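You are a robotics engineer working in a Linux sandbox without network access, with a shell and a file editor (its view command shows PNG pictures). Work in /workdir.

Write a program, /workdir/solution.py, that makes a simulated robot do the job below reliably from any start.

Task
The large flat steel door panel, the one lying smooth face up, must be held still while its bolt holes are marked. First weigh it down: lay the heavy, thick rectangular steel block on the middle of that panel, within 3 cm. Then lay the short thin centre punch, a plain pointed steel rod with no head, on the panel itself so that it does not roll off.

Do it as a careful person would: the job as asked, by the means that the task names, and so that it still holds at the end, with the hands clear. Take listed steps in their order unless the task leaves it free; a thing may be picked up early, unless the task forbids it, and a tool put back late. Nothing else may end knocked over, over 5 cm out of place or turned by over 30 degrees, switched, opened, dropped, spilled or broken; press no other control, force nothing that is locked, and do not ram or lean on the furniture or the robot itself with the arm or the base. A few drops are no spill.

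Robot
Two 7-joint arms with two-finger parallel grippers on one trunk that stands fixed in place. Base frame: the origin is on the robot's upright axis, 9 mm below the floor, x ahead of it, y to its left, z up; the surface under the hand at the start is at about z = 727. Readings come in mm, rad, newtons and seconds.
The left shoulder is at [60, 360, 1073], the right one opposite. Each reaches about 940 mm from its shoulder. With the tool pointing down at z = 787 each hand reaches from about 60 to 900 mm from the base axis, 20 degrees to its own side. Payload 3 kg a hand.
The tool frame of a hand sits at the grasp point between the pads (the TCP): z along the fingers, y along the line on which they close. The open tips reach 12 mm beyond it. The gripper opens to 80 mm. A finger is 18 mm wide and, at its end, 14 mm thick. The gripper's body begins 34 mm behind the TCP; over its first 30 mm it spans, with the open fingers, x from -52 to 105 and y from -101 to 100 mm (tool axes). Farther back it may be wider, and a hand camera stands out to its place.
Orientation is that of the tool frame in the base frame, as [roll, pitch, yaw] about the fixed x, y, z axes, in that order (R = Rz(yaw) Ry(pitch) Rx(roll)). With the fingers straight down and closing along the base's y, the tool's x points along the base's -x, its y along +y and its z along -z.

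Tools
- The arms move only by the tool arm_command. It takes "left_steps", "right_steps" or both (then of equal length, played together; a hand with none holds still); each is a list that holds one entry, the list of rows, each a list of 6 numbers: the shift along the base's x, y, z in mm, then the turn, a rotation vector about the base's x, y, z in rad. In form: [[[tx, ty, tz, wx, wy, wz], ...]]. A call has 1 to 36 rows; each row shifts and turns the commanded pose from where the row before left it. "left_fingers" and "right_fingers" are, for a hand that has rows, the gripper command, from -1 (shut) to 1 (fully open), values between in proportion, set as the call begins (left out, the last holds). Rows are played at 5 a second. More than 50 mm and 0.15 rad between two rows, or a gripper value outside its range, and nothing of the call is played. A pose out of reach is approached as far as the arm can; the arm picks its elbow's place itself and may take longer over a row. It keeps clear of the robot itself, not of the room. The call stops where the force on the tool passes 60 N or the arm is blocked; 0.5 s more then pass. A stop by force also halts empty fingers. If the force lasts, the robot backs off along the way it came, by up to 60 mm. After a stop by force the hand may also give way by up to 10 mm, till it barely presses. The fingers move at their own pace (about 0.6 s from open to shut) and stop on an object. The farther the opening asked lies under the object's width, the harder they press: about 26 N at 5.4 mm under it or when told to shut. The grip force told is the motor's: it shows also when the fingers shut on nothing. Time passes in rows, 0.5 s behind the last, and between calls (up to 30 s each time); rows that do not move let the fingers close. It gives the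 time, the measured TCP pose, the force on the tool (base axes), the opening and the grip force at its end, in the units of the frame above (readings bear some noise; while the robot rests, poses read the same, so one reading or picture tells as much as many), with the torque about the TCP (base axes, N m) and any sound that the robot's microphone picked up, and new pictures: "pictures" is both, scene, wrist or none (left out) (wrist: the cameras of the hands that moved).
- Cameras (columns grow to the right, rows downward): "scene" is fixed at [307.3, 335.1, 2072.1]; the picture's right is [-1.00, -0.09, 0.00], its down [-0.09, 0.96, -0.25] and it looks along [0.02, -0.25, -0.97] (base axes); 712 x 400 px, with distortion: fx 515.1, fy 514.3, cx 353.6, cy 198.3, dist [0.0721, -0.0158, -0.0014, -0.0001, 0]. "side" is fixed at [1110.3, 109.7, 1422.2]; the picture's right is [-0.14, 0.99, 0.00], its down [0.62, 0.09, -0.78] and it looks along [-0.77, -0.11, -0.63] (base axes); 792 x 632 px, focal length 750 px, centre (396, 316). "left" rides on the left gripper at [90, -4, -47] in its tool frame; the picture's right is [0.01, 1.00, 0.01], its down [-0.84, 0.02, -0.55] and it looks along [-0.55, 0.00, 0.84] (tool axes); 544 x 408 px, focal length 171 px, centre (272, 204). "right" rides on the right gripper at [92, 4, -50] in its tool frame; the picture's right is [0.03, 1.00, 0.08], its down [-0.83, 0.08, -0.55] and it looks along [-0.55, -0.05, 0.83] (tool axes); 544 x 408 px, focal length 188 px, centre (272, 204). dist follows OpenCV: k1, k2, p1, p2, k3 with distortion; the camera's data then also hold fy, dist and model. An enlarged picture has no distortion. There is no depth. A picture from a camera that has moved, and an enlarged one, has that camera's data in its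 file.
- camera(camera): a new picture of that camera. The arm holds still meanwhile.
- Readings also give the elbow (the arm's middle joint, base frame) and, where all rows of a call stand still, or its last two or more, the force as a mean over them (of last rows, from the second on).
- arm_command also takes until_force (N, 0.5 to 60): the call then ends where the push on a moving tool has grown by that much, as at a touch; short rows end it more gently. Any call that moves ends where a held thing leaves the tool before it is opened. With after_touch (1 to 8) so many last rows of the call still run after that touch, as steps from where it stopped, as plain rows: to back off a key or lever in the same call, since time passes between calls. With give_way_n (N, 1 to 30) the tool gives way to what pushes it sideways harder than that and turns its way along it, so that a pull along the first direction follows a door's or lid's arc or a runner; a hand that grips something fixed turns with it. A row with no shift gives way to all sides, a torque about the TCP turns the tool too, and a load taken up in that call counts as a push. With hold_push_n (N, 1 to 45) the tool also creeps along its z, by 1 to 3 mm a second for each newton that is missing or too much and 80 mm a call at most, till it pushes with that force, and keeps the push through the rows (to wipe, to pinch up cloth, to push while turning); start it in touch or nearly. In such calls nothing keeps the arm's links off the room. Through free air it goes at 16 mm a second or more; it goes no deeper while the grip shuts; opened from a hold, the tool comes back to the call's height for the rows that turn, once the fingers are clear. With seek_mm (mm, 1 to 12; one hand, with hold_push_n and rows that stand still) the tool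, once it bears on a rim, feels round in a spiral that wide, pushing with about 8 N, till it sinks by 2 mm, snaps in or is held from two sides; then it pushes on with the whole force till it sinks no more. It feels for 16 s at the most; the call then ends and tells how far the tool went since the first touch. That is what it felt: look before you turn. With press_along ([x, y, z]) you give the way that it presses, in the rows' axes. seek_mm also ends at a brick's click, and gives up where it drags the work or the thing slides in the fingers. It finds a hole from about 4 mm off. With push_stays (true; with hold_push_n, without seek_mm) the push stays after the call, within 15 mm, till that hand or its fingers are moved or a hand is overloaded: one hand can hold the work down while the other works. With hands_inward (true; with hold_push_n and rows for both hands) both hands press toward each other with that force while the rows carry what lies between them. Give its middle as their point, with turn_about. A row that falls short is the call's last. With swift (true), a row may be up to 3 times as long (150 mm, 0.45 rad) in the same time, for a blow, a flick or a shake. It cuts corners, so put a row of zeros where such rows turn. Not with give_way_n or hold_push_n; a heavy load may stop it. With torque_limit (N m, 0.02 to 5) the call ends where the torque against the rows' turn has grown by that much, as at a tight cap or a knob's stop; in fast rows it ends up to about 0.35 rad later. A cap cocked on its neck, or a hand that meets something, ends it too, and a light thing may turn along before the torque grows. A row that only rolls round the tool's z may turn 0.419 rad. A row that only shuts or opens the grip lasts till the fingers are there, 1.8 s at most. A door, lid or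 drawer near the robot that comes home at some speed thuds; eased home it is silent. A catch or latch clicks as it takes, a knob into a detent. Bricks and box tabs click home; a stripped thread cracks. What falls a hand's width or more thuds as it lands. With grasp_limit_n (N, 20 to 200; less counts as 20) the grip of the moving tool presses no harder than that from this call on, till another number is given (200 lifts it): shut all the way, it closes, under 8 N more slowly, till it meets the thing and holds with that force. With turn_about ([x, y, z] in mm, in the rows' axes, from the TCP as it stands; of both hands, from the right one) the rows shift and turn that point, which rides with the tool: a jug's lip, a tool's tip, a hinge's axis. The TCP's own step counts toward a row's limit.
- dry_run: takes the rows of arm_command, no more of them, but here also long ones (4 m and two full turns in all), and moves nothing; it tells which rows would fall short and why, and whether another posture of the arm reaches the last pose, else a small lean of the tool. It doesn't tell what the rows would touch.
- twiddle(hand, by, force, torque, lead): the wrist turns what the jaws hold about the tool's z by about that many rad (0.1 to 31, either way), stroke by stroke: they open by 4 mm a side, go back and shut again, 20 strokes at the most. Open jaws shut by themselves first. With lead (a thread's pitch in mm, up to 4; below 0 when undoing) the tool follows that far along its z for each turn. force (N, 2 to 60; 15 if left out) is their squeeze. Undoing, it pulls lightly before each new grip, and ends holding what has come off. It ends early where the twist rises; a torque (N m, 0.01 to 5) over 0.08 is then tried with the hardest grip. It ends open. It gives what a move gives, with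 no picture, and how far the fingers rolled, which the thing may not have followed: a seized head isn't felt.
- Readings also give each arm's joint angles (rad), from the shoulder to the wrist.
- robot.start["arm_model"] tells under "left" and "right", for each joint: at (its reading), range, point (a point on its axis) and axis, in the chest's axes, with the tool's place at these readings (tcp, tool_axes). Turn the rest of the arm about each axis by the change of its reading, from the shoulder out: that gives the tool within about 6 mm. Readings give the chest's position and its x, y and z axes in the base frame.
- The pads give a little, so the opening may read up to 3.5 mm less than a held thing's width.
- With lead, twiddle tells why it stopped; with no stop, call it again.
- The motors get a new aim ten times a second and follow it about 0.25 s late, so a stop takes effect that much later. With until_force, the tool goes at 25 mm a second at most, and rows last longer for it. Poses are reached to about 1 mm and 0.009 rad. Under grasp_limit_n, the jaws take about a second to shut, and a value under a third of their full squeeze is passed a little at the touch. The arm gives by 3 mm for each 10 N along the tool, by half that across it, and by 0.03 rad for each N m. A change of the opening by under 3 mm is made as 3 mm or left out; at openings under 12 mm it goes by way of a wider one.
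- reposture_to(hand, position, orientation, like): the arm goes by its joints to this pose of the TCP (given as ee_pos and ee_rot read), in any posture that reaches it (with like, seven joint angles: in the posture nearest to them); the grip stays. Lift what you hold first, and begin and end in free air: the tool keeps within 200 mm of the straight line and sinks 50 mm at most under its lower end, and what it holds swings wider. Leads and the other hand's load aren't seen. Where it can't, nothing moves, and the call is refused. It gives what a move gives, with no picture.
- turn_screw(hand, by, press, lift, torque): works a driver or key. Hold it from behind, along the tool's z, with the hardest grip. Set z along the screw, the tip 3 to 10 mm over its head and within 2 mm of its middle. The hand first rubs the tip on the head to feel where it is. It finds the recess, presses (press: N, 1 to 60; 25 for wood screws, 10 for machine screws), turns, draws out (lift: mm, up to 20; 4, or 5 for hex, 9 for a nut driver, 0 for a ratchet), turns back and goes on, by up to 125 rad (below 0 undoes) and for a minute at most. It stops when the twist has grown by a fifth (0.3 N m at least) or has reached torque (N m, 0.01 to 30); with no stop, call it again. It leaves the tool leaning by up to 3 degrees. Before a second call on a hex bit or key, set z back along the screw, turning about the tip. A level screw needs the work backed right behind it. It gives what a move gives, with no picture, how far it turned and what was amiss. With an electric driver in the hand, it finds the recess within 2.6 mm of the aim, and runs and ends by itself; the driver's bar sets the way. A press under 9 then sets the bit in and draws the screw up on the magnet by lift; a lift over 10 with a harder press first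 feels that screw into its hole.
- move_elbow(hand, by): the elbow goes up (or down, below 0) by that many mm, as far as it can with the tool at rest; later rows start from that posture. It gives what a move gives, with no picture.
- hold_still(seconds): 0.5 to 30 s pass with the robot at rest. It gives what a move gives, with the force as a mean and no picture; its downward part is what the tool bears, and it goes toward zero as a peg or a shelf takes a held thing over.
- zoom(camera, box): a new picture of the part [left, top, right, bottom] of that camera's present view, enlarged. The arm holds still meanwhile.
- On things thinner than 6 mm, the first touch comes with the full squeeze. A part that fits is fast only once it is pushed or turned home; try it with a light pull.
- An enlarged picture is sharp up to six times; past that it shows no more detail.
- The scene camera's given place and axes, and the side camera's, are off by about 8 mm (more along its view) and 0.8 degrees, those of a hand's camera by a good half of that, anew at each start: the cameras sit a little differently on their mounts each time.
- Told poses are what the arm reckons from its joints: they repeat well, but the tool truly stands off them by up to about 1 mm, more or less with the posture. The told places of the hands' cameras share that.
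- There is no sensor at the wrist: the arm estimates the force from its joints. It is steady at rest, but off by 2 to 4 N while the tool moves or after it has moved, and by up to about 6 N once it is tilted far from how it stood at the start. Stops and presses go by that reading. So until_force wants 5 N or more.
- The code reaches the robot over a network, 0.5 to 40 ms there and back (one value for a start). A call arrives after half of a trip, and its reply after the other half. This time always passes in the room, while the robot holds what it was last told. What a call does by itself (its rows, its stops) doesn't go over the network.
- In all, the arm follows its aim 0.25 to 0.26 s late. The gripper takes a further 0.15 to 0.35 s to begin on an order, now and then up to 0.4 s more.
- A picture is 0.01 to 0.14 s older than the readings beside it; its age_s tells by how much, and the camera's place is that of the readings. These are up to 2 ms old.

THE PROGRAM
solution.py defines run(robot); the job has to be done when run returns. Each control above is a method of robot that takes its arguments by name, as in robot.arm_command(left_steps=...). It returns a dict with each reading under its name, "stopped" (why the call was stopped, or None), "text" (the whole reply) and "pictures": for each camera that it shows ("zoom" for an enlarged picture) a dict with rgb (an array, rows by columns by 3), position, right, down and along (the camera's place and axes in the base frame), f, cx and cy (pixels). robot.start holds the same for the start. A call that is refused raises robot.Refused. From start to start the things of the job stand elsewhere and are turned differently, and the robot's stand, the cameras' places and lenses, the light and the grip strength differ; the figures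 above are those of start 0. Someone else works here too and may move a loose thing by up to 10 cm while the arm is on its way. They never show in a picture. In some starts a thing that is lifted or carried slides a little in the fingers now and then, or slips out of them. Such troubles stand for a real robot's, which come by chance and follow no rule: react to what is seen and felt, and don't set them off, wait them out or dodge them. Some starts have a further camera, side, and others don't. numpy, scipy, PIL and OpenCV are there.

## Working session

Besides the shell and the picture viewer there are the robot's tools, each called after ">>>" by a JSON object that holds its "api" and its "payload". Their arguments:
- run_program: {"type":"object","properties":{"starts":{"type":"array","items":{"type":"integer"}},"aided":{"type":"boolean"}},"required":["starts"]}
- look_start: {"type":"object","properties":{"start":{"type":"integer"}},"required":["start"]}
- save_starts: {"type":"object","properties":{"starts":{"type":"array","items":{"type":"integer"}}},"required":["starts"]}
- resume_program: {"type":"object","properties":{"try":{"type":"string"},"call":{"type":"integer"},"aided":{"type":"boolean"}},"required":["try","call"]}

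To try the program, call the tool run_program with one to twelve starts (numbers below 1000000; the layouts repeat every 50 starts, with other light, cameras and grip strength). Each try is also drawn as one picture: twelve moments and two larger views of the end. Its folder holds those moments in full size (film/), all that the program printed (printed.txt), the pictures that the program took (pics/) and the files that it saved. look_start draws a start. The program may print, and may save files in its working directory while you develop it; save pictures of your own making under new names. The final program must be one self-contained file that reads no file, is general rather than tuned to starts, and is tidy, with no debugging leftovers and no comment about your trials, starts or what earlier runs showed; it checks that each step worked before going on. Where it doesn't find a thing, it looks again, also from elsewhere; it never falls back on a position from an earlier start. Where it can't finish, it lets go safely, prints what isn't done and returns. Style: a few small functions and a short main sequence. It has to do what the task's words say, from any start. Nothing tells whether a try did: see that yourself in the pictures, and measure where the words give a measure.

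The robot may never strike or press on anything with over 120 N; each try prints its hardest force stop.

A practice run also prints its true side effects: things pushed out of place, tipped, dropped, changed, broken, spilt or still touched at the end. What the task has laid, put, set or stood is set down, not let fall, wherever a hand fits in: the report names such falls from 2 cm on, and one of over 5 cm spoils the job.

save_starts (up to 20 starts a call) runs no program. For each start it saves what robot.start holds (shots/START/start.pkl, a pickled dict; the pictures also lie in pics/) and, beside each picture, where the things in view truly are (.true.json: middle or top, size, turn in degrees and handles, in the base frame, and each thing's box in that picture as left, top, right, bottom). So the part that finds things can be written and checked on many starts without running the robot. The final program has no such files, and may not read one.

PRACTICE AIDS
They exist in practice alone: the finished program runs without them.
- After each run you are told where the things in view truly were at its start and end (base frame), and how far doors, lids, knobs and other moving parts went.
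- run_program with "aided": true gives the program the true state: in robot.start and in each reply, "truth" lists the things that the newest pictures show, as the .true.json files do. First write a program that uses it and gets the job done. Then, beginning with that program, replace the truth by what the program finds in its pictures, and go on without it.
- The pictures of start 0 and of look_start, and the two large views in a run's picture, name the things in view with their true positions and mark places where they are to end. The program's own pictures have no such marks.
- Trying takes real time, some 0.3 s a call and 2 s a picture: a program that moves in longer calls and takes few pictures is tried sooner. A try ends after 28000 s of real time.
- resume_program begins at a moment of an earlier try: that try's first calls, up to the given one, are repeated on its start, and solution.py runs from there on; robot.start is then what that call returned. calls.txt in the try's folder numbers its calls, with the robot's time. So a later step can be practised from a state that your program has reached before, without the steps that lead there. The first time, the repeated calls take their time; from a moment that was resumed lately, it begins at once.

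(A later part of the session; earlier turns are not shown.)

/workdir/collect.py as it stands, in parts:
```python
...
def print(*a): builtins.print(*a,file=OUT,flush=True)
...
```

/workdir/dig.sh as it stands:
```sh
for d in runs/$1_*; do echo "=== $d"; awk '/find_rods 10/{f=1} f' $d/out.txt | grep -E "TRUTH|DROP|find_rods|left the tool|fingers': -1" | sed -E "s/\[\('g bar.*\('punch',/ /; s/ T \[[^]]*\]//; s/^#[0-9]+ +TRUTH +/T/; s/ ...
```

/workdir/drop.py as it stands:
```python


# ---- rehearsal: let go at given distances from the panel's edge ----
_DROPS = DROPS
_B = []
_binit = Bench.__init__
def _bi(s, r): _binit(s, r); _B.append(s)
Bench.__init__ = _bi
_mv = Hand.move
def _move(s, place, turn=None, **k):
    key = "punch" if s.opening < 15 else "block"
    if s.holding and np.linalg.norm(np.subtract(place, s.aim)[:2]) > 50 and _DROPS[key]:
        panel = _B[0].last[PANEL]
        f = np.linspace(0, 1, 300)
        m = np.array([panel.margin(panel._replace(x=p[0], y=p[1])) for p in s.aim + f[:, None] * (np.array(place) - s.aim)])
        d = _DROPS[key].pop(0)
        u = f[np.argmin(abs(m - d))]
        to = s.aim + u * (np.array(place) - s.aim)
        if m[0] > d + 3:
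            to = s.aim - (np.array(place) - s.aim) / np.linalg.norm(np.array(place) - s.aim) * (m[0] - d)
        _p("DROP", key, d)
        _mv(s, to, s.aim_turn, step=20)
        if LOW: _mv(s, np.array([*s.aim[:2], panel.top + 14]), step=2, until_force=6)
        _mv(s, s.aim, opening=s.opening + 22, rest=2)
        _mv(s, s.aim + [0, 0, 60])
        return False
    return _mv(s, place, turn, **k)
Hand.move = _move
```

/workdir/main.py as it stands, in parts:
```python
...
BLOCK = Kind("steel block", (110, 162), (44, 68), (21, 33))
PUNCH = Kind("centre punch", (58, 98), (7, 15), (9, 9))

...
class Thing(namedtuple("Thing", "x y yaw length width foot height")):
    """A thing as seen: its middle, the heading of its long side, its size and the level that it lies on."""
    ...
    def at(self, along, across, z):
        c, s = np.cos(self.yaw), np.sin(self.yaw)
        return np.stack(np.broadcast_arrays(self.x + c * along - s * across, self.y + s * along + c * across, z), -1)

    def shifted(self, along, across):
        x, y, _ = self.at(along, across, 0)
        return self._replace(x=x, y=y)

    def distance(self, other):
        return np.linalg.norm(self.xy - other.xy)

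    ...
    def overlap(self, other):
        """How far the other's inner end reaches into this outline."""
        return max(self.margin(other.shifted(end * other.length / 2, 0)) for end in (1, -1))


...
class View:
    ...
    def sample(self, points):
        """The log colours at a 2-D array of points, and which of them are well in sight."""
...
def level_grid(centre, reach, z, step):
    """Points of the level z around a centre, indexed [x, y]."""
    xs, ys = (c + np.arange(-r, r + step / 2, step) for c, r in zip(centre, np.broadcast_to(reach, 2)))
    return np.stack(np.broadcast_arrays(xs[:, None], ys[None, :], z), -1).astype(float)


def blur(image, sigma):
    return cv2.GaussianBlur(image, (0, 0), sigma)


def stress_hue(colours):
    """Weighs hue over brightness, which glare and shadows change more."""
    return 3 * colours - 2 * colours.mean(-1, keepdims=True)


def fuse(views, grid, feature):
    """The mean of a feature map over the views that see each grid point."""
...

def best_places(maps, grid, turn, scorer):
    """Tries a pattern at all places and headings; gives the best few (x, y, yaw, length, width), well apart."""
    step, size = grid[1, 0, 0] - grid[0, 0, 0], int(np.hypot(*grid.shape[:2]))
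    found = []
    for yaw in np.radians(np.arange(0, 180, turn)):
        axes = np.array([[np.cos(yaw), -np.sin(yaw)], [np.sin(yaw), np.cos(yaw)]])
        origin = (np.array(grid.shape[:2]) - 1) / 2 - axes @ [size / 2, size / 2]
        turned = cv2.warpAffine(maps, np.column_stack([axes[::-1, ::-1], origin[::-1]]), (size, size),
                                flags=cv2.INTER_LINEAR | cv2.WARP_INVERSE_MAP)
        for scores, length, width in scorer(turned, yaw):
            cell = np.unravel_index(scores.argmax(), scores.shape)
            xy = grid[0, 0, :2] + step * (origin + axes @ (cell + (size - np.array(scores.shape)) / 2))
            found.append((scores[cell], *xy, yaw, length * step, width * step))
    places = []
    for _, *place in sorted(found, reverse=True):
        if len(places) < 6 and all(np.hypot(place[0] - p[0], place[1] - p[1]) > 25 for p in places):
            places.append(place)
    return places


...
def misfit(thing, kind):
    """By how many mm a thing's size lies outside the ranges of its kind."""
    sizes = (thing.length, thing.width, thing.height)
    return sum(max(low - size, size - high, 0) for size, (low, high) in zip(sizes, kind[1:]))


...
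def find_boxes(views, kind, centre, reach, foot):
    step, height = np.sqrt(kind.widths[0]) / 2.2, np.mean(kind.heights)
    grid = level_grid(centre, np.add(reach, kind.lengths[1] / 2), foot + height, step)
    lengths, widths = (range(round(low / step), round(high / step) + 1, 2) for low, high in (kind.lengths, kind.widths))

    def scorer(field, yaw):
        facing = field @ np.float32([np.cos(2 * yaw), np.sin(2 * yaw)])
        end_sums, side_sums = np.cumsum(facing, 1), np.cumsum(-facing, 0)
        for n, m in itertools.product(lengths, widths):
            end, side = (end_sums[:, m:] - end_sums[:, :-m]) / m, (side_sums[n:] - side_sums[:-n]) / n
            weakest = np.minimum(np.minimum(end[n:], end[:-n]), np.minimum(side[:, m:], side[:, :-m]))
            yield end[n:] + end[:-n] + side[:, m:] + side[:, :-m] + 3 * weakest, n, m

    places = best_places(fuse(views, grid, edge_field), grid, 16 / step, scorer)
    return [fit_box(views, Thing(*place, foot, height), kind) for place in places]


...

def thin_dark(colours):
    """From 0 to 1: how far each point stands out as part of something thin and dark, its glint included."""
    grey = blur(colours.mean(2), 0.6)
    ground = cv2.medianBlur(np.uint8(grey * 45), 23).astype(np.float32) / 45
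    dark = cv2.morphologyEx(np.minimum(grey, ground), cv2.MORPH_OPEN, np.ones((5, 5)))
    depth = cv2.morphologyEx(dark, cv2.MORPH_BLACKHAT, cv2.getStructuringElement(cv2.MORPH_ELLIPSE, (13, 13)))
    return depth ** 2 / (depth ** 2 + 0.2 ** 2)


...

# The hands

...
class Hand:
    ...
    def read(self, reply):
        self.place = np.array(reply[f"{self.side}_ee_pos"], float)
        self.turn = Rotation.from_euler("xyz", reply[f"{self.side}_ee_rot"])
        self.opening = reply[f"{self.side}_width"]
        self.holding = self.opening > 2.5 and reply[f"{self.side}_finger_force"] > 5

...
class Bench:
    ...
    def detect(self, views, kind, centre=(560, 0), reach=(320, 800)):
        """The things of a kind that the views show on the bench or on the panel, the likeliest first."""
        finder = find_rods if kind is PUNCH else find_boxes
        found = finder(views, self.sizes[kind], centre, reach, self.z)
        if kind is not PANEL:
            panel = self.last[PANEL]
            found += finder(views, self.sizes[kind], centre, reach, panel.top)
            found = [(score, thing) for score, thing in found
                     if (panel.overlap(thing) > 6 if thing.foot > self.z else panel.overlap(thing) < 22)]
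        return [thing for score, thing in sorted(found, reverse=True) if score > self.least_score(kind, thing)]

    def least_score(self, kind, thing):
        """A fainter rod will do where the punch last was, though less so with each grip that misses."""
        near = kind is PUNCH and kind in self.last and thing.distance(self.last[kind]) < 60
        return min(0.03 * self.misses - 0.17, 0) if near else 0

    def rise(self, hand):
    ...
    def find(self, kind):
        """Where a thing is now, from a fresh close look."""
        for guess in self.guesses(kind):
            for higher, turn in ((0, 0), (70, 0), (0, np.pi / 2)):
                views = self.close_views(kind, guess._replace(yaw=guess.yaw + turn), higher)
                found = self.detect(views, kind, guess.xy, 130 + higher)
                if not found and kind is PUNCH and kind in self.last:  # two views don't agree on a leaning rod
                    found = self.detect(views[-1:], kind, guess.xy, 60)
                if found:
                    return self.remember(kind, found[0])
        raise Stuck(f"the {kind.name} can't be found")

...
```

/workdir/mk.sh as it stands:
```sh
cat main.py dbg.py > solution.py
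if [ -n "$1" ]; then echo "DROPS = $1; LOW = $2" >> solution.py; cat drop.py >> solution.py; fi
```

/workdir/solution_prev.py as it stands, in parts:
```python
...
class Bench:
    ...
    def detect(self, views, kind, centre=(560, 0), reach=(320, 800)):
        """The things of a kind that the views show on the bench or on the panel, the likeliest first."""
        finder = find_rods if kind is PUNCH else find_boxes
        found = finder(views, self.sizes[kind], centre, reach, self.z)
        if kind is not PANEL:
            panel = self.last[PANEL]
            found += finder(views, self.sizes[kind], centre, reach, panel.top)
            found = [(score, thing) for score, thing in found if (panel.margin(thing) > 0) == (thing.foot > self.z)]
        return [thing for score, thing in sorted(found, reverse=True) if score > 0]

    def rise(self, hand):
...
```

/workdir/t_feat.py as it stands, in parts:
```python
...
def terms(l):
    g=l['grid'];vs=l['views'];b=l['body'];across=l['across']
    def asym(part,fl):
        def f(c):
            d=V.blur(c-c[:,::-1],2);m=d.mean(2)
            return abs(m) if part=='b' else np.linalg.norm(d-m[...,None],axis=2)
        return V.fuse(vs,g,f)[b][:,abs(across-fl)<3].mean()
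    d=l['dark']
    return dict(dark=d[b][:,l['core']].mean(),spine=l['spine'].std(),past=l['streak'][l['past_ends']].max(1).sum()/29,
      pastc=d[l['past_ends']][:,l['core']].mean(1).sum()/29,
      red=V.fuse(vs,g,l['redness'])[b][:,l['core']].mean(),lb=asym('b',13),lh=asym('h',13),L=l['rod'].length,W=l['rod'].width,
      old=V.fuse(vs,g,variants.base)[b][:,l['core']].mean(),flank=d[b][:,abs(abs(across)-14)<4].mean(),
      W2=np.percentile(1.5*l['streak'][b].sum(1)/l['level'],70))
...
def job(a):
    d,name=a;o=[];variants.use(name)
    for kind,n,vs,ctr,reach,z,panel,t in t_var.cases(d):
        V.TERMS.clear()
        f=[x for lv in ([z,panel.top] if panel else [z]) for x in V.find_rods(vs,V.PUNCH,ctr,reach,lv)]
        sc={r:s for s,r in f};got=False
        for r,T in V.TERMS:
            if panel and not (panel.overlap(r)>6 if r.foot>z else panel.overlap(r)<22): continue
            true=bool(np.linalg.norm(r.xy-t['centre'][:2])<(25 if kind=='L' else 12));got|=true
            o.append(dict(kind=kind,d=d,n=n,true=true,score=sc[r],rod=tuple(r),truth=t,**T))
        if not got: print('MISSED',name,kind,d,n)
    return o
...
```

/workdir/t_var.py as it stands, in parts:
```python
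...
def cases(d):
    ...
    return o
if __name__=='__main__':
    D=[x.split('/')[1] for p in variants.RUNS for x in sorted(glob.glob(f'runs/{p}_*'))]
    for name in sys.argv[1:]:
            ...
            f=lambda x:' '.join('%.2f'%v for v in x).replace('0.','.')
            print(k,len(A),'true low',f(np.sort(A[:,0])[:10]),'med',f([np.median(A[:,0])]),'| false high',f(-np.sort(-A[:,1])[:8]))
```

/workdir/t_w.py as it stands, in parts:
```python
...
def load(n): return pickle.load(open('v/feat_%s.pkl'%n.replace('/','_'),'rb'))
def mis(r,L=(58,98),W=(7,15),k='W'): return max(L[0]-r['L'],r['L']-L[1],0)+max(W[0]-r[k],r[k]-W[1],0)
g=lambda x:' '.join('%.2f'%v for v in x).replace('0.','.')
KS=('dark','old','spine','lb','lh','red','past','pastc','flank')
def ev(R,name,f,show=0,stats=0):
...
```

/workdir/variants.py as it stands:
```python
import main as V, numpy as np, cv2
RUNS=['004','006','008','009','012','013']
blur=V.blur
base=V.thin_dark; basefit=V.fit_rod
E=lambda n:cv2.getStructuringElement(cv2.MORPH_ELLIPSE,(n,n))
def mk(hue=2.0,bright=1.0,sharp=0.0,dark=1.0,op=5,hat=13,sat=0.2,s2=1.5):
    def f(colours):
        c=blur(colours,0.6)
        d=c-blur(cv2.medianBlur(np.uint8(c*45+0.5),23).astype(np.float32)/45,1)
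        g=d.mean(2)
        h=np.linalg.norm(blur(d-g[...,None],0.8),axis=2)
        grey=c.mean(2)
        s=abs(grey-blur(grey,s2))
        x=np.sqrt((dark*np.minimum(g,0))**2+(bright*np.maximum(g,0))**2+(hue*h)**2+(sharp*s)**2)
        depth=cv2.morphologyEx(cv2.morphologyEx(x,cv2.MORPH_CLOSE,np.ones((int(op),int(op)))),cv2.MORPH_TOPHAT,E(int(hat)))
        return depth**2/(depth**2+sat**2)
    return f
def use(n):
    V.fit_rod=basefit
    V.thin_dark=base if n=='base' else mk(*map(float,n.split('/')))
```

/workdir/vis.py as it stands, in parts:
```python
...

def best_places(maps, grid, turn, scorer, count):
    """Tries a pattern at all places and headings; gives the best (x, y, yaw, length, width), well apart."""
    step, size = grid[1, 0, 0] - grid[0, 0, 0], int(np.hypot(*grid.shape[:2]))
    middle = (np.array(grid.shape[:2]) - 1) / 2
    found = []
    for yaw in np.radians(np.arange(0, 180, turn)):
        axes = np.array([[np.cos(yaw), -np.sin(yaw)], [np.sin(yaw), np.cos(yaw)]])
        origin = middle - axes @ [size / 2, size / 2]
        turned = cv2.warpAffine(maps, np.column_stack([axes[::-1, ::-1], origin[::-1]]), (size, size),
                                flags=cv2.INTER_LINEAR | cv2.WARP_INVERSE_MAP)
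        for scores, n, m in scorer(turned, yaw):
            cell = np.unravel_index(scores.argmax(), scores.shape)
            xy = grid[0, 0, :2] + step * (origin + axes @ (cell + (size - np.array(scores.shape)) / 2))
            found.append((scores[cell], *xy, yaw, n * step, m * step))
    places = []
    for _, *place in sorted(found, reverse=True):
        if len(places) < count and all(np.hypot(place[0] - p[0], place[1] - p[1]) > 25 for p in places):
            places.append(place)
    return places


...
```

View /workdir/v/show.png

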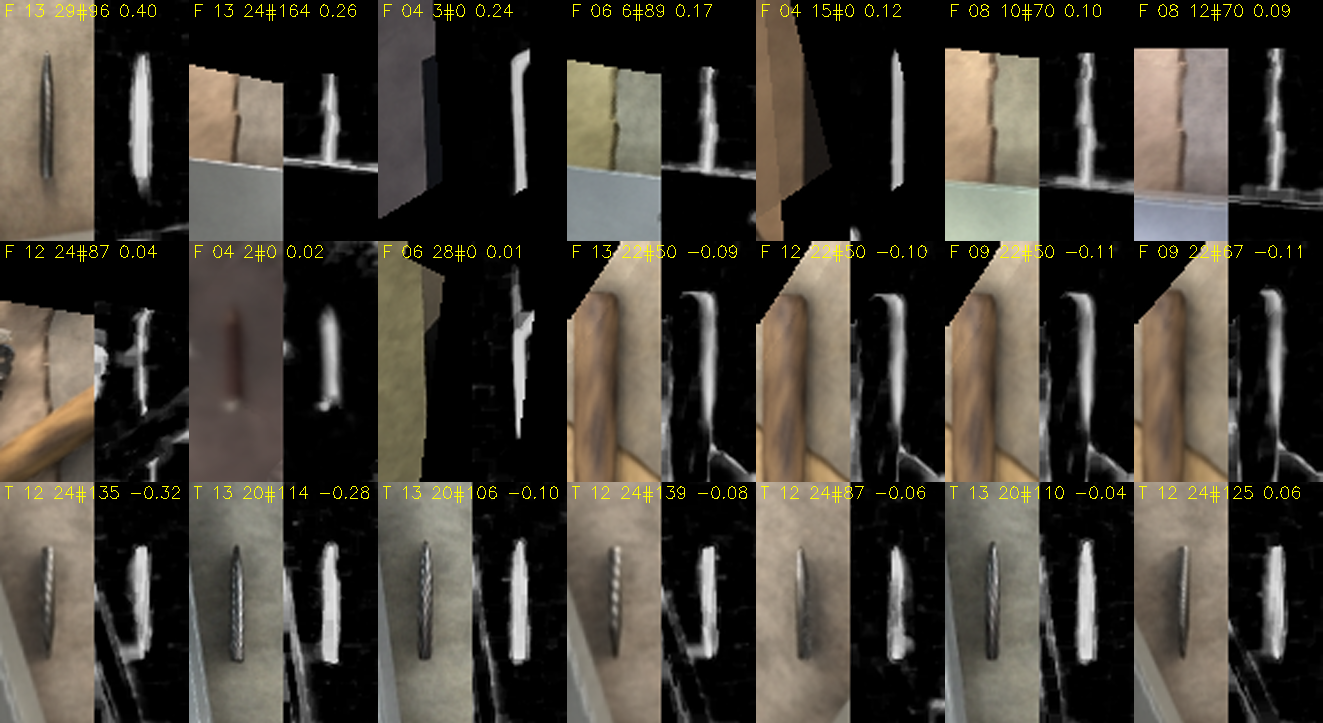

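```bash
cd /workdir && sh dig.sh 013 200 | awk '/=== runs\/013_start29/{f=1} f' | grep -v "r [0-9]* -0" | head -22; grep calibrate runs/013_start29/out.txt
sed -i "s/      old=V.fuse/      unseen=(V.fuse(vs,g,lambda c:np.ones(c.shape[:2]))==0)[abs(l['along'])<l['rod'].length\/2+20].mean(),old=V.fuse/; s/(25 if kind=='L' else 12)/25/" t_feat.py; sed -i "s/'pastc','flank')/'unseen','flank')/" t_w.py
time python3 t_feat.py 2/1/3 2/0/4/0.5 2/1/4/1/5/13/0.25
```

```text
=== runs/013_start29
  r 10 0.26 (534.0 -320.0 yaw -86 L80 W9 f791 h9)
  r 2 0.36 (534.8 -321.2 yaw -86 L80 W10 f791 h9)
#53 [533.8, -320.4, 803] w 0.0 43.6 
  r 2 0.36 (451.6 -356.9 yaw -89 L81 W11 f791 h9)
  r 2 0.10 (469.4 -361.4 yaw -90 L64 W11 f825 h9)
#62 [451.8, -357.3, 803.1] w 7.2 62.8 
DROP punch -22
  r 2 0.34 (493.0 -326.2 yaw 89 L82 W10 f791 h9)
  r 2 0.10 (496.8 -331.5 yaw 88 L74 W13 f825 h9)
#76 [493.8, -325.6, 805] w 7.2 63.0 
#77 [492.6, -326.4, 852.1] LEFT
  r 2 0.30 (491.9 -323.2 yaw -90 L80 W10 f791 h9)
  r 2 0.06 (497.0 -333.6 yaw 88 L74 W14 f825 h9)
#86 [492.1, -323.1, 803.2] w 7.2 63.0 
DROP punch -14
  r 2 0.35 (512.8 -331.5 yaw 86 L87 W11 f791 h9)
  r 2 0.12 (516.7 -336.3 yaw 84 L70 W12 f825 h9)
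#100 [512.3, -331, 803.5] w 7.2 62.9 
DROP punch -8
  r 2 0.32 (535.4 -337.4 yaw 70 L87 W12 f791 h9)
  r 2 0.21 (539.3 -338.0 yaw 68 L64 W12 f825 h9)
       calibrate 791.5 [-2.408e+00 -1.830e+00  4.181e+00  0.000e+00  2.000e-03 -5.000e-03]
       calibrate 790.9 [ 2.156e+00  3.896e+00  6.924e+00 -5.000e-03 -4.000e-03  3.000e-03]
MISSED 2/1/3 C 013_start29 72
MISSED 2/1/3 C 013_start29 124
MISSED 2/1/3 C 013_start29 138
MISSED 2/0/4/0.5 C 013_start29 72
MISSED 2/0/4/0.5 C 013_start29 124
MISSED 2/0/4/0.5 C 013_start29 138
MISSED 2/1/4/1/5/13/0.25 C 013_start29 72
MISSED 2/1/4/1/5/13/0.25 C 013_start29 124
MISSED 2/1/4/1/5/13/0.25 C 013_start29 138
real	3m35.824s
user	6m48.362s
sys	0m15.067s
```

```bash
cd /workdir && sed -i "s/^def load(n): return \(.*\)$/def load(n): return [r for r in \1 if not (r['d']=='013_start29' and r['kind']!='S')]/" t_w.py && cat > t_w2.py <<'EOF'
from t_w import *
f=lambda r:0.7*r['dark']-0.07*r['spine']**2-r['lb']**2-(7*r['lh'])**2-0.7*r['past']-5*max(r['red']-0.06,0)-r['unseen']-0.05*mis(r,(60,100),(9,17))-0.2
for n in '2/0/4/0.5 2/1/4/1/5/13/0.25'.split(): ev(load(n),n,f)
n='2/1/3';ev(load(n),n,f,10,1)
EOF
python3 t_w2.py
```

```text
-- 2/0/4/0.5
  S .25 .25 .28 .29 .29 .30 .30 .30 .30 .30 med .32 | -.28 -.30 -.39 -.46 -.48 -.52 -.52 -.52
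  C .00 .10 .13 .14 .16 .17 .17 .18 .19 .19 med .33 | -.12 -.28 -.29 -.30 -.30 -.33 -.33 -.33
  L .10 .10 .11 .12 .16 med .11 | -.66 -2.06 -2.72 -2.74 -2.85
-- 2/1/4/1/5/13/0.25
  S .22 .24 .28 .29 .29 .29 .29 .29 .30 .30 med .32 | -.13 -.16 -.27 -.29 -.30 -.33 -.33 -.41
  C -.05 .09 .10 .12 .12 .15 .17 .19 .19 .19 med .32 | -.24 -.28 -.32 -.33 -.33 -.41 -.42 -.46
  L .06 .06 .07 .09 .11 med .07 | -.55 -2.28 -2.74 -2.89 -2.89
-- 2/1/3
  S .22 .25 .29 .29 .30 .30 .30 .30 .31 .31 med .32 | -.07 -.14 -.20 -.23 -.27 -.33 -.42 -.43
  C -.07 .08 .09 .12 .13 .16 .17 .19 .19 .19 med .32 | -.21 -.29 -.33 -.34 -.34 -.41 -.46 -.47
  L .06 .07 .08 .10 .10 med .08 | -.54 -2.29 -2.37 -2.64 -2.82
                   dark old spine lb lh red past unseen flank
C T 12 24 135 -0.07: .73 .28 1.09 .41 .02 -.04 .16 .00 .04 L74 W12/10
L T 09 22 63 0.06: .55 .33 .95 .13 .03 -.02 .01 .00 .07 L74 W14/10
L T 09 22 67 0.07: .53 .31 .84 .10 .03 -.03 .01 .00 .06 L69 W12/11
L T 12 22 72 0.08: .60 .41 .89 .17 .03 -.02 .01 .00 .06 L68 W13/10
C T 13 20 114 0.08: .80 .20 .57 .47 .02 -.02 .03 .00 .02 L78 W11/10
C T 12 24 87 0.09: .67 .46 .60 .34 .01 -.03 .04 .00 .01 L75 W11/10
L T 12 22 76 0.10: .60 .36 .92 .14 .03 -.03 .01 .00 .06 L68 W14/10
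L T 12 22 64 0.10: .60 .35 .83 .13 .03 -.01 .01 .00 .07 L70 W14/10
C T 12 24 139 0.12: .78 .27 .68 .38 .02 -.03 .05 .00 .03 L74 W10/9
C T 13 22 96 0.13: .65 .08 .45 .24 .02 -.04 .03 .00 .00 L69 W9/9
S F 04 2 0 -0.07: .63 .54 1.03 .05 .02 .10 .02 .00 .00 L64 W10/9
S F 04 15 0 -0.14: .63 .49 1.14 .06 .02 .11 .01 .00 .00 L70 W10/9
S F 04 33 0 -0.20: .72 .67 1.33 .36 .07 -.06 .03 .00 .08 L63 W17/14
C F 08 18 65 -0.21: .65 .05 1.07 .39 .04 -.04 .20 .00 .05 L80 W13/11
S F 04 23 0 -0.23: .71 .68 .94 .49 .07 -.02 .02 .00 .05 L62 W16/14
S F 06 4 0 -0.27: .80 .65 .79 .07 .03 .16 .03 .00 .00 L64 W11/11
C F 08 16 64 -0.29: .60 .13 .91 .22 .01 -.06 .10 .00 .02 L106 W14/12
C F 13 24 166 -0.33: .69 .54 .91 .06 .09 .06 .00 .17 .04 L81 W9/8
S F 04 3 0 -0.33: .71 .02 1.30 .05 .01 -.03 .01 .42 .00 L94 W8/7
C F 13 24 162 -0.34: .69 .54 .87 .04 .08 .05 .00 .20 .05 L62 W9/8
dark [0.65 0.75 0.83 0.87 0.89]
old [0.08 0.48 0.73 0.82 0.84]
spine [0.09 0.14 0.26 0.57 1.09]
lb [0.03 0.04 0.07 0.26 0.47]
lh [0.   0.01 0.01 0.02 0.04]
red [-0.06 -0.04 -0.01  0.04  0.06]
past [0.   0.01 0.04 0.14 0.21]
unseen [0. 0. 0. 0. 0.]
flank [0.   0.   0.   0.03 0.06]
L [69.  73.5 79.5 87.  91.5]
W [ 9.47 10.12 12.09 13.99 14.96]
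W2 [ 9.17  9.79 11.63 13.51 14.17]
```

```bash
cd /workdir && python3 t_feat.py 1.3/0.75/4/0.75 2/0.5/4/0.5 2/0/4/0 2/0/3/0/5/13/0.2/2.2 | grep -v start29; cat > t_w2.py <<'EOF'
from t_w import *
f=lambda r:0.7*r['dark']-0.07*r['spine']**2-r['lb']**2-(7*r['lh'])**2-0.7*r['past']-5*max(r['red']-0.06,0)-r['unseen']-0.05*mis(r,(60,100),(9,17))-0.2
for n in '1.3/0.75/4/0.75 2/0.5/4/0.5 2/0/3/0/5/13/0.2/2.2'.split(): ev(load(n),n,f)
n='2/0/4/0';ev(load(n),n,f,5,1)
EOF
python3 t_w2.py
```

```text
MISSED 2/0/3/0/5/13/0.2/2.2 S 004_start23 0
-- 1.3/0.75/4/0.75
  S .24 .25 .29 .29 .30 .30 .30 .31 .31 .31 med .33 | -.15 -.16 -.28 -.32 -.39 -.45 -.54 -.55
  C -.01 .10 .12 .14 .14 .17 .18 .19 .20 .21 med .33 | -.26 -.27 -.29 -.30 -.32 -.33 -.35 -.39
  L .10 .10 .11 .13 .15 med .11 | -.70 -.71 -1.33 -2.25 -2.84
-- 2/0.5/4/0.5
  S .25 .25 .28 .29 .29 .29 .30 .30 .30 .30 med .32 | -.28 -.30 -.38 -.39 -.48 -.50 -.52 -.52
  C .01 .10 .13 .14 .16 .17 .17 .18 .19 .20 med .32 | -.19 -.23 -.28 -.29 -.30 -.33 -.34 -.35
  L .10 .10 .10 .12 .16 med .10 | -.66 -.76 -1.98 -2.64 -2.86
-- 2/0/3/0/5/13/0.2/2.2
  S .21 .24 .25 .25 .25 .25 .26 .26 .26 .26 med .30 | -.26 -.30 -.32 -.37 -.45 -.50 -.51 -.52
  C .02 .09 .11 .13 .14 .14 .14 .15 .16 .17 med .29 | -.20 -.29 -.31 -.33 -.35 -.35 -.37 -.37
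  L .04 .05 .06 .07 .10 med .06 | -2.26 -2.70 -2.84 -2.97 -3.34
-- 2/0/4/0
  S .23 .24 .26 .27 .28 .28 .28 .28 .28 .29 med .32 | -.30 -.31 -.39 -.51 -.52 -.53 -.53 -.53
  C .03 .09 .13 .15 .15 .15 .16 .17 .17 .19 med .32 | -.27 -.28 -.28 -.30 -.30 -.33 -.33 -.34
  L .08 .09 .10 .11 .17 med .10 | -.68 -.74 -.75 -2.23 -2.72
                   dark old spine lb lh red past unseen flank
C T 12 24 135 0.03: .78 .20 .61 .45 .02 -.03 .09 .00 .03 L74 W10/10
L T 09 22 67 0.08: .51 .30 .67 .10 .03 -.03 .01 .00 .06 L70 W12/10
L T 09 22 63 0.09: .56 .33 .74 .13 .03 -.02 .01 .00 .07 L72 W15/10
C T 13 20 114 0.09: .82 .16 .27 .48 .02 -.02 .04 .00 .01 L81 W11/11
L T 12 22 72 0.10: .63 .42 .81 .17 .03 -.02 .01 .00 .07 L68 W13/10
C F 08 18 65 -0.27: .61 .01 1.03 .40 .04 -.04 .28 .00 .06 L93 W14/11
C F 13 24 166 -0.28: .72 .53 .91 .06 .08 .05 .00 .17 .05 L82 W10/9
C F 08 16 64 -0.28: .62 .13 .96 .23 .02 -.06 .08 .00 .02 L106 W13/11
C F 13 24 162 -0.30: .72 .54 .83 .04 .08 .05 .00 .20 .06 L62 W10/9
S F 04 3 0 -0.30: .75 .02 1.33 .06 .01 -.03 .01 .42 .00 L93 W8/8
dark [0.67 0.73 0.82 0.86 0.89]
old [0.06 0.36 0.73 0.82 0.84]
spine [0.08 0.17 0.3  0.55 0.65]
lb [0.03 0.04 0.07 0.32 0.48]
lh [0.   0.01 0.01 0.02 0.04]
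red [-0.06 -0.04 -0.01  0.04  0.06]
past [0.   0.01 0.04 0.15 0.23]
unseen [0. 0. 0. 0. 0.]
flank [0.   0.   0.01 0.02 0.07]
L [70.5 73.5 79.5 88.5 91.5]
W [ 8.7  10.35 12.99 14.96 15.41]
W2 [ 8.3   9.99 12.34 14.3  14.89]
```

```bash
cd /workdir && cp main.py main_v3.py && python3 - <<'EOF'
s=open('main.py').read()
def rep(a,b):
    global s
    assert s.count(a)==1,a
    s=s.replace(a,b)
rep('''def stress_hue(colours):
    """Weighs hue over brightness, which glare and shadows change more."""
    return 3 * colours - 2 * colours.mean(-1, keepdims=True)
''','''def stress_hue(colours, weight=3):
    """Weighs hue over brightness, which glare and shadows change more."""
    return weight * colours - (weight - 1) * colours.mean(-1, keepdims=True)
''')
a=s.index("def thin_dark");b=s.index("# The hands")
s=s[:a]+'''def streaks(colours):
    """From 0 to 1: how far each point stands out as part of something thin, by its colour or its sharp shading."""
    colours = blur(colours, 0.6)
    ground = cv2.medianBlur(np.uint8(colours * 45 + 0.5), 23).astype(np.float32) / 45
    tint = np.linalg.norm(stress_hue(blur(colours - ground, 0.8), 7), axis=2)
    shading = (colours - blur(colours, 1.5)).mean(2)
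    contrast = cv2.morphologyEx(np.hypot(0.3 * tint, 4 * shading), cv2.MORPH_CLOSE, np.ones((5, 5)))
    thin = cv2.morphologyEx(contrast, cv2.MORPH_TOPHAT, cv2.getStructuringElement(cv2.MORPH_ELLIPSE, (13, 13)))
    return thin ** 2 / (thin ** 2 + 0.2 ** 2)


def redness(colours):
    red = colours[..., 0] - colours[..., 1]
    return red - np.median(red)


def asymmetry(colours):
    """How much the two sides of a picture's middle column differ."""
    return np.linalg.norm(stress_hue(blur(colours - colours[:, ::-1], 2), 12), axis=2)


def fit_rod(views, rod, kind):
    """Moves a rod onto the streak under it; gives how much that looks like plain straight steel, and the rod."""
    along, across = 1.5 * np.arange(-52, 53), 1.5 * np.arange(-20, 21)
    for _ in range(3):
        grid = rod.at(along[:, None], across, rod.foot + rod.height / 2)
        strength = fuse(views, grid, streaks)
        streak = strength * (abs(across) < 9)
        level = np.median(streak.max(1)[abs(along) < 25])
        solid = streak.max(1) > level / 2
        body = solid & (np.cumsum(~solid) == np.cumsum(~solid)[len(along) // 2])
        if body.sum() < 10 or level < 0.1:
            return -1, rod
        spine = streak[body] @ across / streak[body].sum(1)
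        line, middle = np.polyfit(along[body], spine, 1), along[body].mean()
        rod = rod.shifted(middle, np.polyval(line, middle))._replace(yaw=rod.yaw + line[0], length=1.5 * body.sum())

    core, flank, past_ends = abs(across) < 2.5, abs(across - 13) < 3, abs(along - middle) - rod.length / 2
    width = np.percentile(1.5 * strength[body][:, abs(across) < 15].sum(1) / level, 85)
    flaws = (0.05 * misfit(rod._replace(width=width), kind),
             0.07 * spine.var(),
             0.024 * streak[abs(past_ends - 14) < 11].max(1).sum(),
             5 * max(fuse(views, grid, redness)[body][:, core].mean() - 0.06, 0),
             fuse(views, grid, asymmetry)[body][:, flank].mean() ** 2 / 3,
             1 - np.any([view.sample(grid)[1] for view in views], 0)[past_ends < 20].mean())
    return 0.7 * strength[body][:, core].mean() - sum(flaws) - 0.15, rod


def find_rods(views, kind, centre, reach, foot):
    thickness = kind.heights[0]
    grid = level_grid(centre, np.add(reach, 70), foot + thickness / 2, 1.5)

    def scorer(strength, _):
        stub, flank = cv2.blur(strength, (3, 13)), cv2.blur(strength, (5, 41))
        core = np.minimum(np.minimum(np.roll(stub, 13, 0), np.roll(stub, -13, 0)), stub)
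        clutter = np.roll(flank, 9, 1) + np.roll(flank, -9, 1) + np.roll(stub, 40, 0) + np.roll(stub, -40, 0)
        yield core - 0.7 * clutter, 50, thickness / 1.5

    places = best_places(fuse(views, grid, streaks), grid, 5, scorer, 12)
    return [fit_rod(views, Thing(*place, foot, thickness), kind) for place in places]


'''+s[b:]
rep("def best_places(maps, grid, turn, scorer):","def best_places(maps, grid, turn, scorer, count):")
rep("len(places) < 6","len(places) < count")
rep("16 / step, scorer)","16 / step, scorer, 6)")
rep('(58, 98), (7, 15), (9, 9)','(60, 100), (9, 17), (9, 9)')
rep('''if score > self.least_score(kind, thing)]

    def least_score(self, kind, thing):
        """A fainter rod will do where the punch last was, though less so with each grip that misses."""
        near = kind is PUNCH and kind in self.last and thing.distance(self.last[kind]) < 60
        return min(0.03 * self.misses - 0.17, 0) if near else 0
''','''if score > 0]
''')
rep('''                if not found and kind is PUNCH and kind in self.last:  # two views don't agree on a leaning rod
                    found = self.detect(views[-1:], kind, guess.xy, 60)
''','')
open('main.py','w').write(s)
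EOF
awk 'length>120' main.py
cat > t_all.py <<'EOF'
"""t_all.py PREFIX...: rod scores, proposal ranks and position errors on recorded runs"""
import main as V, rec, data, numpy as np, glob, sys, cv2
from multiprocessing import Pool
V.thin_dark=V.streaks
import t_var
def job(d):
    o=[]
    for kind,n,vs,ctr,reach,z,panel,t in t_var.cases(d):
        if d=='013_start29' and n: continue
        c=np.array(t['centre'][:2]);a=np.radians(t['yaw']+90)
        f=[(*x,i) for lv in ([z,panel.top] if panel else [z]) for i,x in enumerate(V.find_rods(vs,V.PUNCH,ctr,reach,lv))]
        if panel: f=[x for x in f if (panel.overlap(x[1])>6 if x[1].foot>z else panel.overlap(x[1])<22)]
        tr=[x for x in f if np.linalg.norm(x[1].xy-c)<25];fa=[x for x in f if np.linalg.norm(x[1].xy-c)>=25]
        s,r,i=max(tr) if tr else (-1,V.Thing(*c,a,0,0,0,0),99)
        e=r.xy-c
        o.append((kind,d,n,s,max(fa)[0] if fa else -1,min([x[2] for x in tr if x[0]>s-.05],default=99),e@[np.cos(a),np.sin(a)],e@[-np.sin(a),np.cos(a)],(np.degrees(r.yaw-a)+90)%180-90,r.foot>z,c[2:],panel and panel.overlap(r),t['centre'][2]-z))
    return o
if __name__=='__main__':
    D=[x.split('/')[1] for p in sys.argv[1:] for x in sorted(glob.glob(f'runs/{p}_*'))]
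    with Pool(2) as P: R=[x for o in P.map(job,D,1) for x in o]
    f=lambda x:' '.join('%.2f'%v for v in x).replace('0.','.')
    for k in 'SCL':
        A=np.array([r[3:9] for r in R if r[0]==k])
        if not len(A): continue
        print(k,len(A),'true low',f(np.sort(A[:,0])[:8]),'med',f([np.median(A[:,0])]),'| false high',f(-np.sort(-A[:,1])[:6]),'ranks',-np.sort(-A[:,2])[:6])
        if k!='L': print('   along/across/yaw err',np.percentile(abs(A[:,3:]),[50,95,100],axis=0).T.round(1).tolist())
    for r in R:
        if r[0]=='L' or r[9]!=(r[-1]>18): print(*r[:3],'%.2f'%r[3],'panel level' if r[9] else 'bench level','overlap %.0f, true height %.0f'%r[-2:])
EOF
time python3 t_all.py 004 006 008 009 012 013
```

```text
S 37 true low .30 .30 .32 .34 .34 .34 .34 .35 med .37 | false high -.09 -.19 -.24 -.26 -.30 -.31 ranks [1. 1. 1. 1. 1. 0.]
   along/across/yaw err [[1.6, 2.5, 2.9], [0.4, 1.1, 1.2], [0.5, 1.0, 1.6]]
C 120 true low .06 .15 .18 .20 .20 .21 .22 .23 med .37 | false high -.14 -.21 -.22 -.23 -.27 -.27 ranks [0. 0. 0. 0. 0. 0.]
   along/across/yaw err [[2.2, 4.0, 5.8], [0.4, 1.2, 1.7], [0.7, 1.6, 2.3]]
L 5 true low .13 .13 .14 .15 .20 med .14 | false high -.62 -.63 -.70 -1.00 -2.14 ranks [2. 1. 1. 0. 0.]
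L 009_start22 63 0.13 panel level overlap 13, true height 22
L 009_start22 67 0.14 panel level overlap 14, true height 22
L 012_start22 64 0.15 panel level overlap 17, true height 23
L 012_start22 72 0.13 panel level overlap 17, true height 23
L 012_start22 76 0.20 panel level overlap 17, true height 23
real	1m19.349s
user	2m30.699s
sys	0m5.624s
```

```bash
cd /workdir && sed -i 's/def best_places(maps, grid, turn, scorer, count):/def best_places(maps, grid, turn, scorer):/; s/len(places) < count/len(places) < 6/; s/scorer, 6)/scorer)/; s/scorer, 12)/scorer)/' main.py && sed -i 's/_mv(s, to, s.aim_turn, step=20)/_mv(s, to, Rotation.from_rotvec(u * (turn * s.aim_turn.inv()).as_rotvec()) * s.aim_turn, step=20)/' drop.py && sed -i 's/base=V.thin_dark;/base=V.streaks;/' variants.py && sh mk.sh '{"block": [], "punch": [-22,-16,-10,-4]}' 1
```

```text
(no output)
```

>>> {"api": "run_program", "payload": {"starts": [22,20,31,32], "aided": true}}

```text
start 22: the program ran to its end; ended at 454 s after 339 calls; force stops 1, the hardest at 60 N; side effects: centre punch was let fall 4 cm into its place; picture: runs/014_start22/film.png
truly, at the start (base frame, mm): steel backing bar middle [362.0, 488.0, 748.0], turned -4.0 degrees; steel cabinet door panel middle [491.0, -54.0, 750.0], turned -86.0 degrees; centre punch middle [495.0, -371.0, 739.0], turned 12.0 degrees; old punched disc middle [454.0, 274.0, 736.0], turned 24.0 degrees; punched disc middle [490.0, 294.0, 736.0], turned -70.0 degrees; old punched disc middle [463.0, 312.0, 736.0], turned -55.0 degrees; ball-pein hammer middle [686.0, -401.0, 747.0], turned 43.0 degrees; spare bolt guide middle [726.0, -418.0, 740.0], turned 10.0 degrees; hole punch middle [750.0, -86.0, 743.0], turned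 56.0 degrees; pencil stub middle [814.0, -229.0, 738.0], turned 171.0 degrees; front bolt guide middle [733.0, -489.0, 781.0], slid to 39.1 (shut 27.0, open 80.0); spare bolt guide middle [706.0, -462.0, 740.0], turned 169.0 degrees; front bolt guide middle [816.0, -367.0, 742.0], slid to 79.4 (shut 27.0, open 80.0); spare bolt guide middle [754.0, -475.0, 770.0], turned -7.0 degrees; sliding bolt middle [795.0, -444.0, 772.0], turned 99.0 degrees; front bolt guide middle [776.0, -435.0, 746.0], slid to 27.6 (shut 27.0, open 80.0)
truly, at the end (base frame, mm): steel backing bar middle [492.0, -54.0, 778.0], turned 5.0 degrees; steel cabinet door panel middle [492.0, -54.0, 750.0], turned -85.0 degrees; centre punch middle [484.0, -312.0, 739.0], turned 92.0 degrees; black hinge middle [505.0, -631.0, 741.0], turned -143.0 degrees; hinge leaf middle [520.0, -634.0, 746.0], turned to -87.2 degrees (shut 0.0, open -180.0); hinge leaf middle [493.0, -646.0, 742.0], turned to 0.0 degrees (shut 0.0, open -180.0); black hinge middle [516.0, -628.0, 736.0], turned -146.0 degrees; hinge leaf middle [477.0, -656.0, 742.0], turned to 0.0 degrees (shut 0.0, open -180.0); hinge leaf middle [549.0, -616.0, 741.0], turned to 0.0 degrees (shut 0.0, open -180.0); hinge leaf middle [505.0, -656.0, 745.0], turned to 0.0 degrees (shut 0.0, open -180.0); black hinge middle [564.0, -601.0, 738.0], turned -142.0 degrees; black hinge middle [460.0, -672.0, 744.0], turned -46.0 degrees; hinge leaf middle [466.0, -666.0, 740.0], turned to -58.7 degrees (shut 0.0, open -180.0); hinge leaf middle [575.0, -615.0, 741.0], turned to -17.8 degrees (shut 0.0, open -180.0); sheet offcut middle [592.0, -587.0, 740.0], turned -94.0 degrees; hinge leaf middle [558.0, -656.0, 749.0], turned to 0.0 degrees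 (shut 0.0, open -180.0)
truly, parts that move: front bolt guide slides from 27 (shut) to 80 (open) mm: 39.1 at the start, 27.4 to 79.4 on the way, 43.9 at the end; hinge leaf turns from 0 (shut) to -180 (open) degrees: 0 at the start, 0 to 0 on the way, 0 at the end; hinge leaf turns from 0 (shut) to -180 (open) degrees: -87.2 at the start, -87.2 to -87.2 on the way, -87.2 at the end; hinge leaf turns from 0 (shut) to -180 (open) degrees: -17.8 at the start, -17.8 to -17.8 on the way, -17.8 at the end; hinge leaf turns from 0 (shut) to -180 (open) degrees: 0 at the start, 0 to 0 on the way, 0 at the end; hinge leaf turns from 0 (shut) to -180 (open) degrees: 0 at the start, 0 to 0 on the way, 0 at the end; hinge leaf turns from 0 (shut) to -180 (open) degrees: 0 at the start, 0 to 0 on the way, 0 at the end; hinge leaf turns from 0 (shut) to -180 (open) degrees: 0 at the start, 0 to 0 on the way, 0 at the end
The centre punch slipped out on the way.
The centre punch slipped out on the way.
The centre punch slipped out on the way.
The centre punch slipped out on the way.
The centre punch isn't where it was seen; looking again.
The centre punch isn't where it was seen; looking again.
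The centre punch isn't where it was seen; looking again.
The centre punch isn't where it was seen; looking again.
The centre punch isn't where it was seen; looking again.
The centre punch isn't where it was seen; looking again.
The centre punch isn't where it was seen; looking again.
The centre punch isn't where it was seen; looking again.
The centre punch isn't where it was seen; looking again.
The centre punch isn't where it was seen; looking again.
The centre punch isn't where it was seen; looking again.
The centre punch isn't where it was seen; looking again.
The centre punch isn't where it was seen; looking again.
The centre punch isn't where it was seen; looking again.
The centre punch isn't where it was seen; looking again.
The centre punch isn't where it was seen; looking again.
Not done: the punch doesn't come to rest on the panel.

start 20: the program ran to its end; ended at 227 s after 141 calls; force stops 0; side effects: none; picture: runs/014_start20/film.png
truly, at the start (base frame, mm): steel backing bar middle [449.0, 504.0, 762.0], turned 11.0 degrees; steel cabinet door panel middle [491.0, -119.0, 765.0], turned -93.0 degrees; centre punch middle [452.0, -435.0, 753.0], turned -5.0 degrees; punched disc middle [585.0, 213.0, 750.0], turned -24.0 degrees; punched disc middle [588.0, 236.0, 750.0], turned -53.0 degrees; old punched disc middle [578.0, 194.0, 750.0], turned -77.0 degrees; old punched disc middle [573.0, 215.0, 750.0], turned -60.0 degrees; punched disc middle [573.0, 204.0, 750.0], turned -17.0 degrees; punched disc middle [576.0, 242.0, 750.0], turned -65.0 degrees; old punched disc middle [572.0, 230.0, 750.0], turned -27.0 degrees; old punched disc middle [583.0, 258.0, 750.0], turned -26.0 degrees; punched disc middle [608.0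, 291.0, 750.0], turned -71.0 degrees; punched disc middle [565.0, 242.0, 750.0], turned -69.0 degrees; old punched disc middle [560.0, 200.0, 750.0], turned -77.0 degrees; punched disc middle [559.0, 222.0, 750.0], turned -22.0 degrees; old punched disc middle [557.0, 235.0, 750.0], turned -90.0 degrees
truly, at the end (base frame, mm): steel backing bar middle [494.0, -118.0, 794.0], turned -3.0 degrees; steel cabinet door panel middle [491.0, -119.0, 765.0], turned -93.0 degrees; centre punch middle [483.0, -262.0, 784.0], turned -3.0 degrees; small tin middle [390.0, 653.0, 780.0], turned -93.0 degrees; sheet offcut middle [519.0, -674.0, 754.0], turned -101.0 degrees; black hinge middle [489.0, -684.0, 753.0], turned -150.0 degrees; hinge leaf middle [471.0, -697.0, 756.0], turned to 0.0 degrees (shut 0.0, open -180.0); black hinge middle [474.0, -697.0, 754.0], turned -115.0 degrees; front bolt guide middle [676.0, -594.0, 796.0], slid to 40.0 (shut 28.0, open 82.0); hinge leaf middle [438.0, -712.0, 760.0], turned to -86.9 degrees (shut 0.0, open -180.0); hinge leaf middle [498.0, -700.0, 755.0], turned to -18.1 degrees (shut 0.0, open -180.0); black hinge middle [426.0, -707.0, 756.0], turned -155.0 degrees; hinge leaf middle [531.0, -687.0, 753.0], turned to 0.0 degrees (shut 0.0, open -180.0); spare bolt guide middle [671.0, -652.0, 809.0], turned -73.0 degrees; black hinge middle [435.0, -706.0, 751.0], turned -155.0 degrees; black hinge middle [422.0, -726.0, 764.0], turned -24.0 degrees
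truly, parts that move: front bolt guide slides from 28 (shut) to 82 (open) mm: 40 at the start, 28 to 81.2 on the way, 40 at the end; hinge leaf turns from 0 (shut) to -180 (open) degrees: 0 at the start, 0 to 0 on the way, 0 at the end; kitchen scale tare button slides from 0 (shut) to 2 (open) mm: -0 at the start, -0 to -0 on the way, -0 at the end; rear bolt guide slides from -82 (shut) to -20 (open) mm: -69.7 at the start, -69.7 to -69.7 on the way, -69.7 at the end; hinge leaf turns from 0 (shut) to -180 (open) degrees: 0 at the start, 0 to 0 on the way, 0 at the end; hinge leaf turns from 0 (shut) to -180 (open) degrees: -86.9 at the start, -86.9 to -86.9 on the way, -86.9 at the end; hinge leaf turns from 0 (shut) to -180 (open) degrees: -18.1 at the start, -18.1 to -18.1 on the way, -18.1 at the end; hinge leaf turns from 0 (shut) to -180 (open) degrees: 0 at the start, 0 to 0 on the way, 0 at the end
The centre punch isn't where it was seen; looking again.
The centre punch slipped out on the way.
The centre punch slipped out on the way.
The centre punch slipped out on the way.
The centre punch slipped out on the way.
Done.

start 31: the program ran to its end; ended at 272 s after 171 calls; force stops 0; side effects: centre punch was let fall 4 cm into its place; picture: runs/014_start31/film.png
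truly, at the start (base frame, mm): steel backing bar middle [475.0, 445.0, 809.0], turned -19.0 degrees; steel cabinet door panel middle [500.0, -124.0, 812.0], turned -95.0 degrees; centre punch middle [443.0, -468.0, 799.0], turned 11.0 degrees; punched disc middle [585.0, 176.0, 796.0], turned 113.0 degrees; punched disc middle [560.0, 248.0, 796.0], turned 101.0 degrees; punched disc middle [553.0, 259.0, 796.0], turned -53.0 degrees; punched disc middle [581.0, 235.0, 796.0], turned -24.0 degrees; punched disc middle [596.0, 216.0, 796.0], turned -18.0 degrees; old punched disc middle [580.0, 250.0, 796.0], turned -92.0 degrees; old punched disc middle [597.0, 228.0, 796.0], turned -62.0 degrees; old punched disc middle [580.0, 266.0, 796.0], turned -56.0 degrees; punched disc middle [589.0, 257.0, 796.0], turned -71.0 degrees; hole punch middle [783.0, -206.0, 805.0], turned -48.0 degrees; ball-pein hammer middle [646.0, -529.0, 808.0], turned 34.0 degrees; punched disc middle [600.0, 257.0, 796.0], turned -66.0 degrees; old punched disc middle [571.0, 296.0, 796.0], turned 131.0 degrees
truly, at the end (base frame, mm): 
truly, parts that move: front bolt guide slides from 30 (shut) to 87 (open) mm: 42.4 at the start, 29.7 to 86 on the way, 29.7 at the end; rear bolt guide slides from -87 (shut) to -22 (open) mm: -73.9 at the start, -87 to -61.1 on the way, -73.9 at the end; hinge leaf turns from 0 (shut) to -180 (open) degrees: 0 at the start, 0 to 0 on the way, 0 at the end; hinge leaf turns from 0 (shut) to -180 (open) degrees: 0 at the start, 0 to 0 on the way, 0 at the end; hinge leaf turns from 0 (shut) to -180 (open) degrees: -18.7 at the start, -18.7 to -18.7 on the way, -18.7 at the end; hinge leaf turns from 0 (shut) to -180 (open) degrees: 0 at the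 start, 0 to 0 on the way, 0 at the end; hinge leaf turns from 0 (shut) to -180 (open) degrees: -87.3 at the start, -87.3 to -87.3 on the way, -87.3 at the end; hinge leaf turns from 0 (shut) to -180 (open) degrees: 0 at the start, 0 to 0 on the way, 0 at the end
The centre punch slipped out on the way.
The centre punch slipped out on the way.
The centre punch slipped out on the way.
The centre punch slipped out on the way.
Not done: the centre punch can't be found.

start 32: the program ran to its end; ended at 215 s after 132 calls; force stops 1, the hardest at 60 N; side effects: none; picture: runs/014_start32/film.png
truly, at the start (base frame, mm): steel backing bar middle [380.0, 473.0, 761.0], turned 3.0 degrees; steel cabinet door panel middle [486.0, -63.0, 764.0], turned -94.0 degrees; centre punch middle [433.0, -369.0, 752.0], turned 5.0 degrees; ball-pein hammer middle [630.0, -438.0, 760.0], turned 35.0 degrees; hole punch middle [747.0, -148.0, 757.0], turned -15.0 degrees; pencil stub middle [783.0, -285.0, 751.0], turned 163.0 degrees; spare bolt guide middle [667.0, -461.0, 753.0], turned 1.0 degrees; front bolt guide middle [765.0, -423.0, 755.0], slid to 80.2 (shut 28.0, open 81.0); front bolt guide middle [664.0, -534.0, 794.0], slid to 39.5 (shut 28.0, open 81.0); hasp staple middle [815.0, -332.0, 758.0], turned -114.0 degrees; spare bolt guide middle [641.0, -502.0, 753.0], turned -19.0 degrees; front bolt guide middle [715.0, -486.0, 760.0], slid to 27.9 (shut 28.0, open 81.0); sliding bolt middle [732.0, -498.0, 786.0], turned 91.0 degrees; spare bolt guide middle [687.0, -523.0, 784.0], turned -16.0 degrees; sliding bolt middle [742.0, -509.0, 784.0], turned 175.0 degrees; rear bolt guide middle [701.0, -507.0, 756.0], slid to -68.9 (shut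 -81.0, open -20.0)
truly, at the end (base frame, mm): steel backing bar middle [484.0, -62.0, 791.0], turned -4.0 degrees; steel cabinet door panel middle [486.0, -63.0, 764.0], turned -94.0 degrees; centre punch middle [475.0, -201.0, 783.0], turned -4.0 degrees; sheet offcut middle [509.0, -611.0, 753.0], turned -102.0 degrees; black hinge middle [479.0, -621.0, 751.0], turned -150.0 degrees; hinge leaf middle [461.0, -633.0, 754.0], turned to 0.0 degrees (shut 0.0, open -180.0); hinge leaf middle [430.0, -647.0, 759.0], turned to -87.7 degrees (shut 0.0, open -180.0); black hinge middle [464.0, -634.0, 752.0], turned -116.0 degrees; hinge leaf middle [488.0, -636.0, 754.0], turned to -17.0 degrees (shut 0.0, open -180.0); black hinge middle [416.0, -642.0, 754.0], turned -151.0 degrees; hinge leaf middle [521.0, -644.0, 760.0], turned to 0.0 degrees (shut 0.0, open -180.0); hinge leaf middle [521.0, -624.0, 751.0], turned to 0.0 degrees (shut 0.0, open -180.0); black hinge middle [427.0, -641.0, 749.0], turned -154.0 degrees; black hinge middle [489.0, -638.0, 749.0], turned -153.0 degrees; black hinge middle [489.0, -658.0, 756.0], turned -121.0 degrees; hinge leaf middle [465.0, -675.0, 762.0], turned to 0.0 degrees (shut 0.0, open -180.0)
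truly, parts that move: front bolt guide slides from 28 (shut) to 81 (open) mm: 80.2 at the start, 27.7 to 80.2 on the way, 44.3 at the end; rear bolt guide slides from -81 (shut) to -20 (open) mm: -68.9 at the start, -68.9 to -48.7 on the way, -48.7 at the end; hinge leaf turns from 0 (shut) to -180 (open) degrees: 0 at the start, 0 to 0 on the way, 0 at the end; left drawer slides from 0 (shut) to 315 (open) mm: 0 at the start, 0 to 0 on the way, 0 at the end; hinge leaf turns from 0 (shut) to -180 (open) degrees: 0 at the start, 0 to 0 on the way, 0 at the end; hinge leaf turns from 0 (shut) to -180 (open) degrees: -87.7 at the start, -87.7 to -87.7 on the way, -87.7 at the end; hinge leaf turns from 0 (shut) to -180 (open) degrees: -17 at the start, -17 to -17 on the way, -17 at the end; hinge leaf turns from 0 (shut) to -180 (open) degrees: 0 at the start, 0 to 0 on the way, 0 at the end
The centre punch slipped out on the way.
The centre punch slipped out on the way.
The centre punch slipped out on the way.
The centre punch slipped out on the way.
Done.
```

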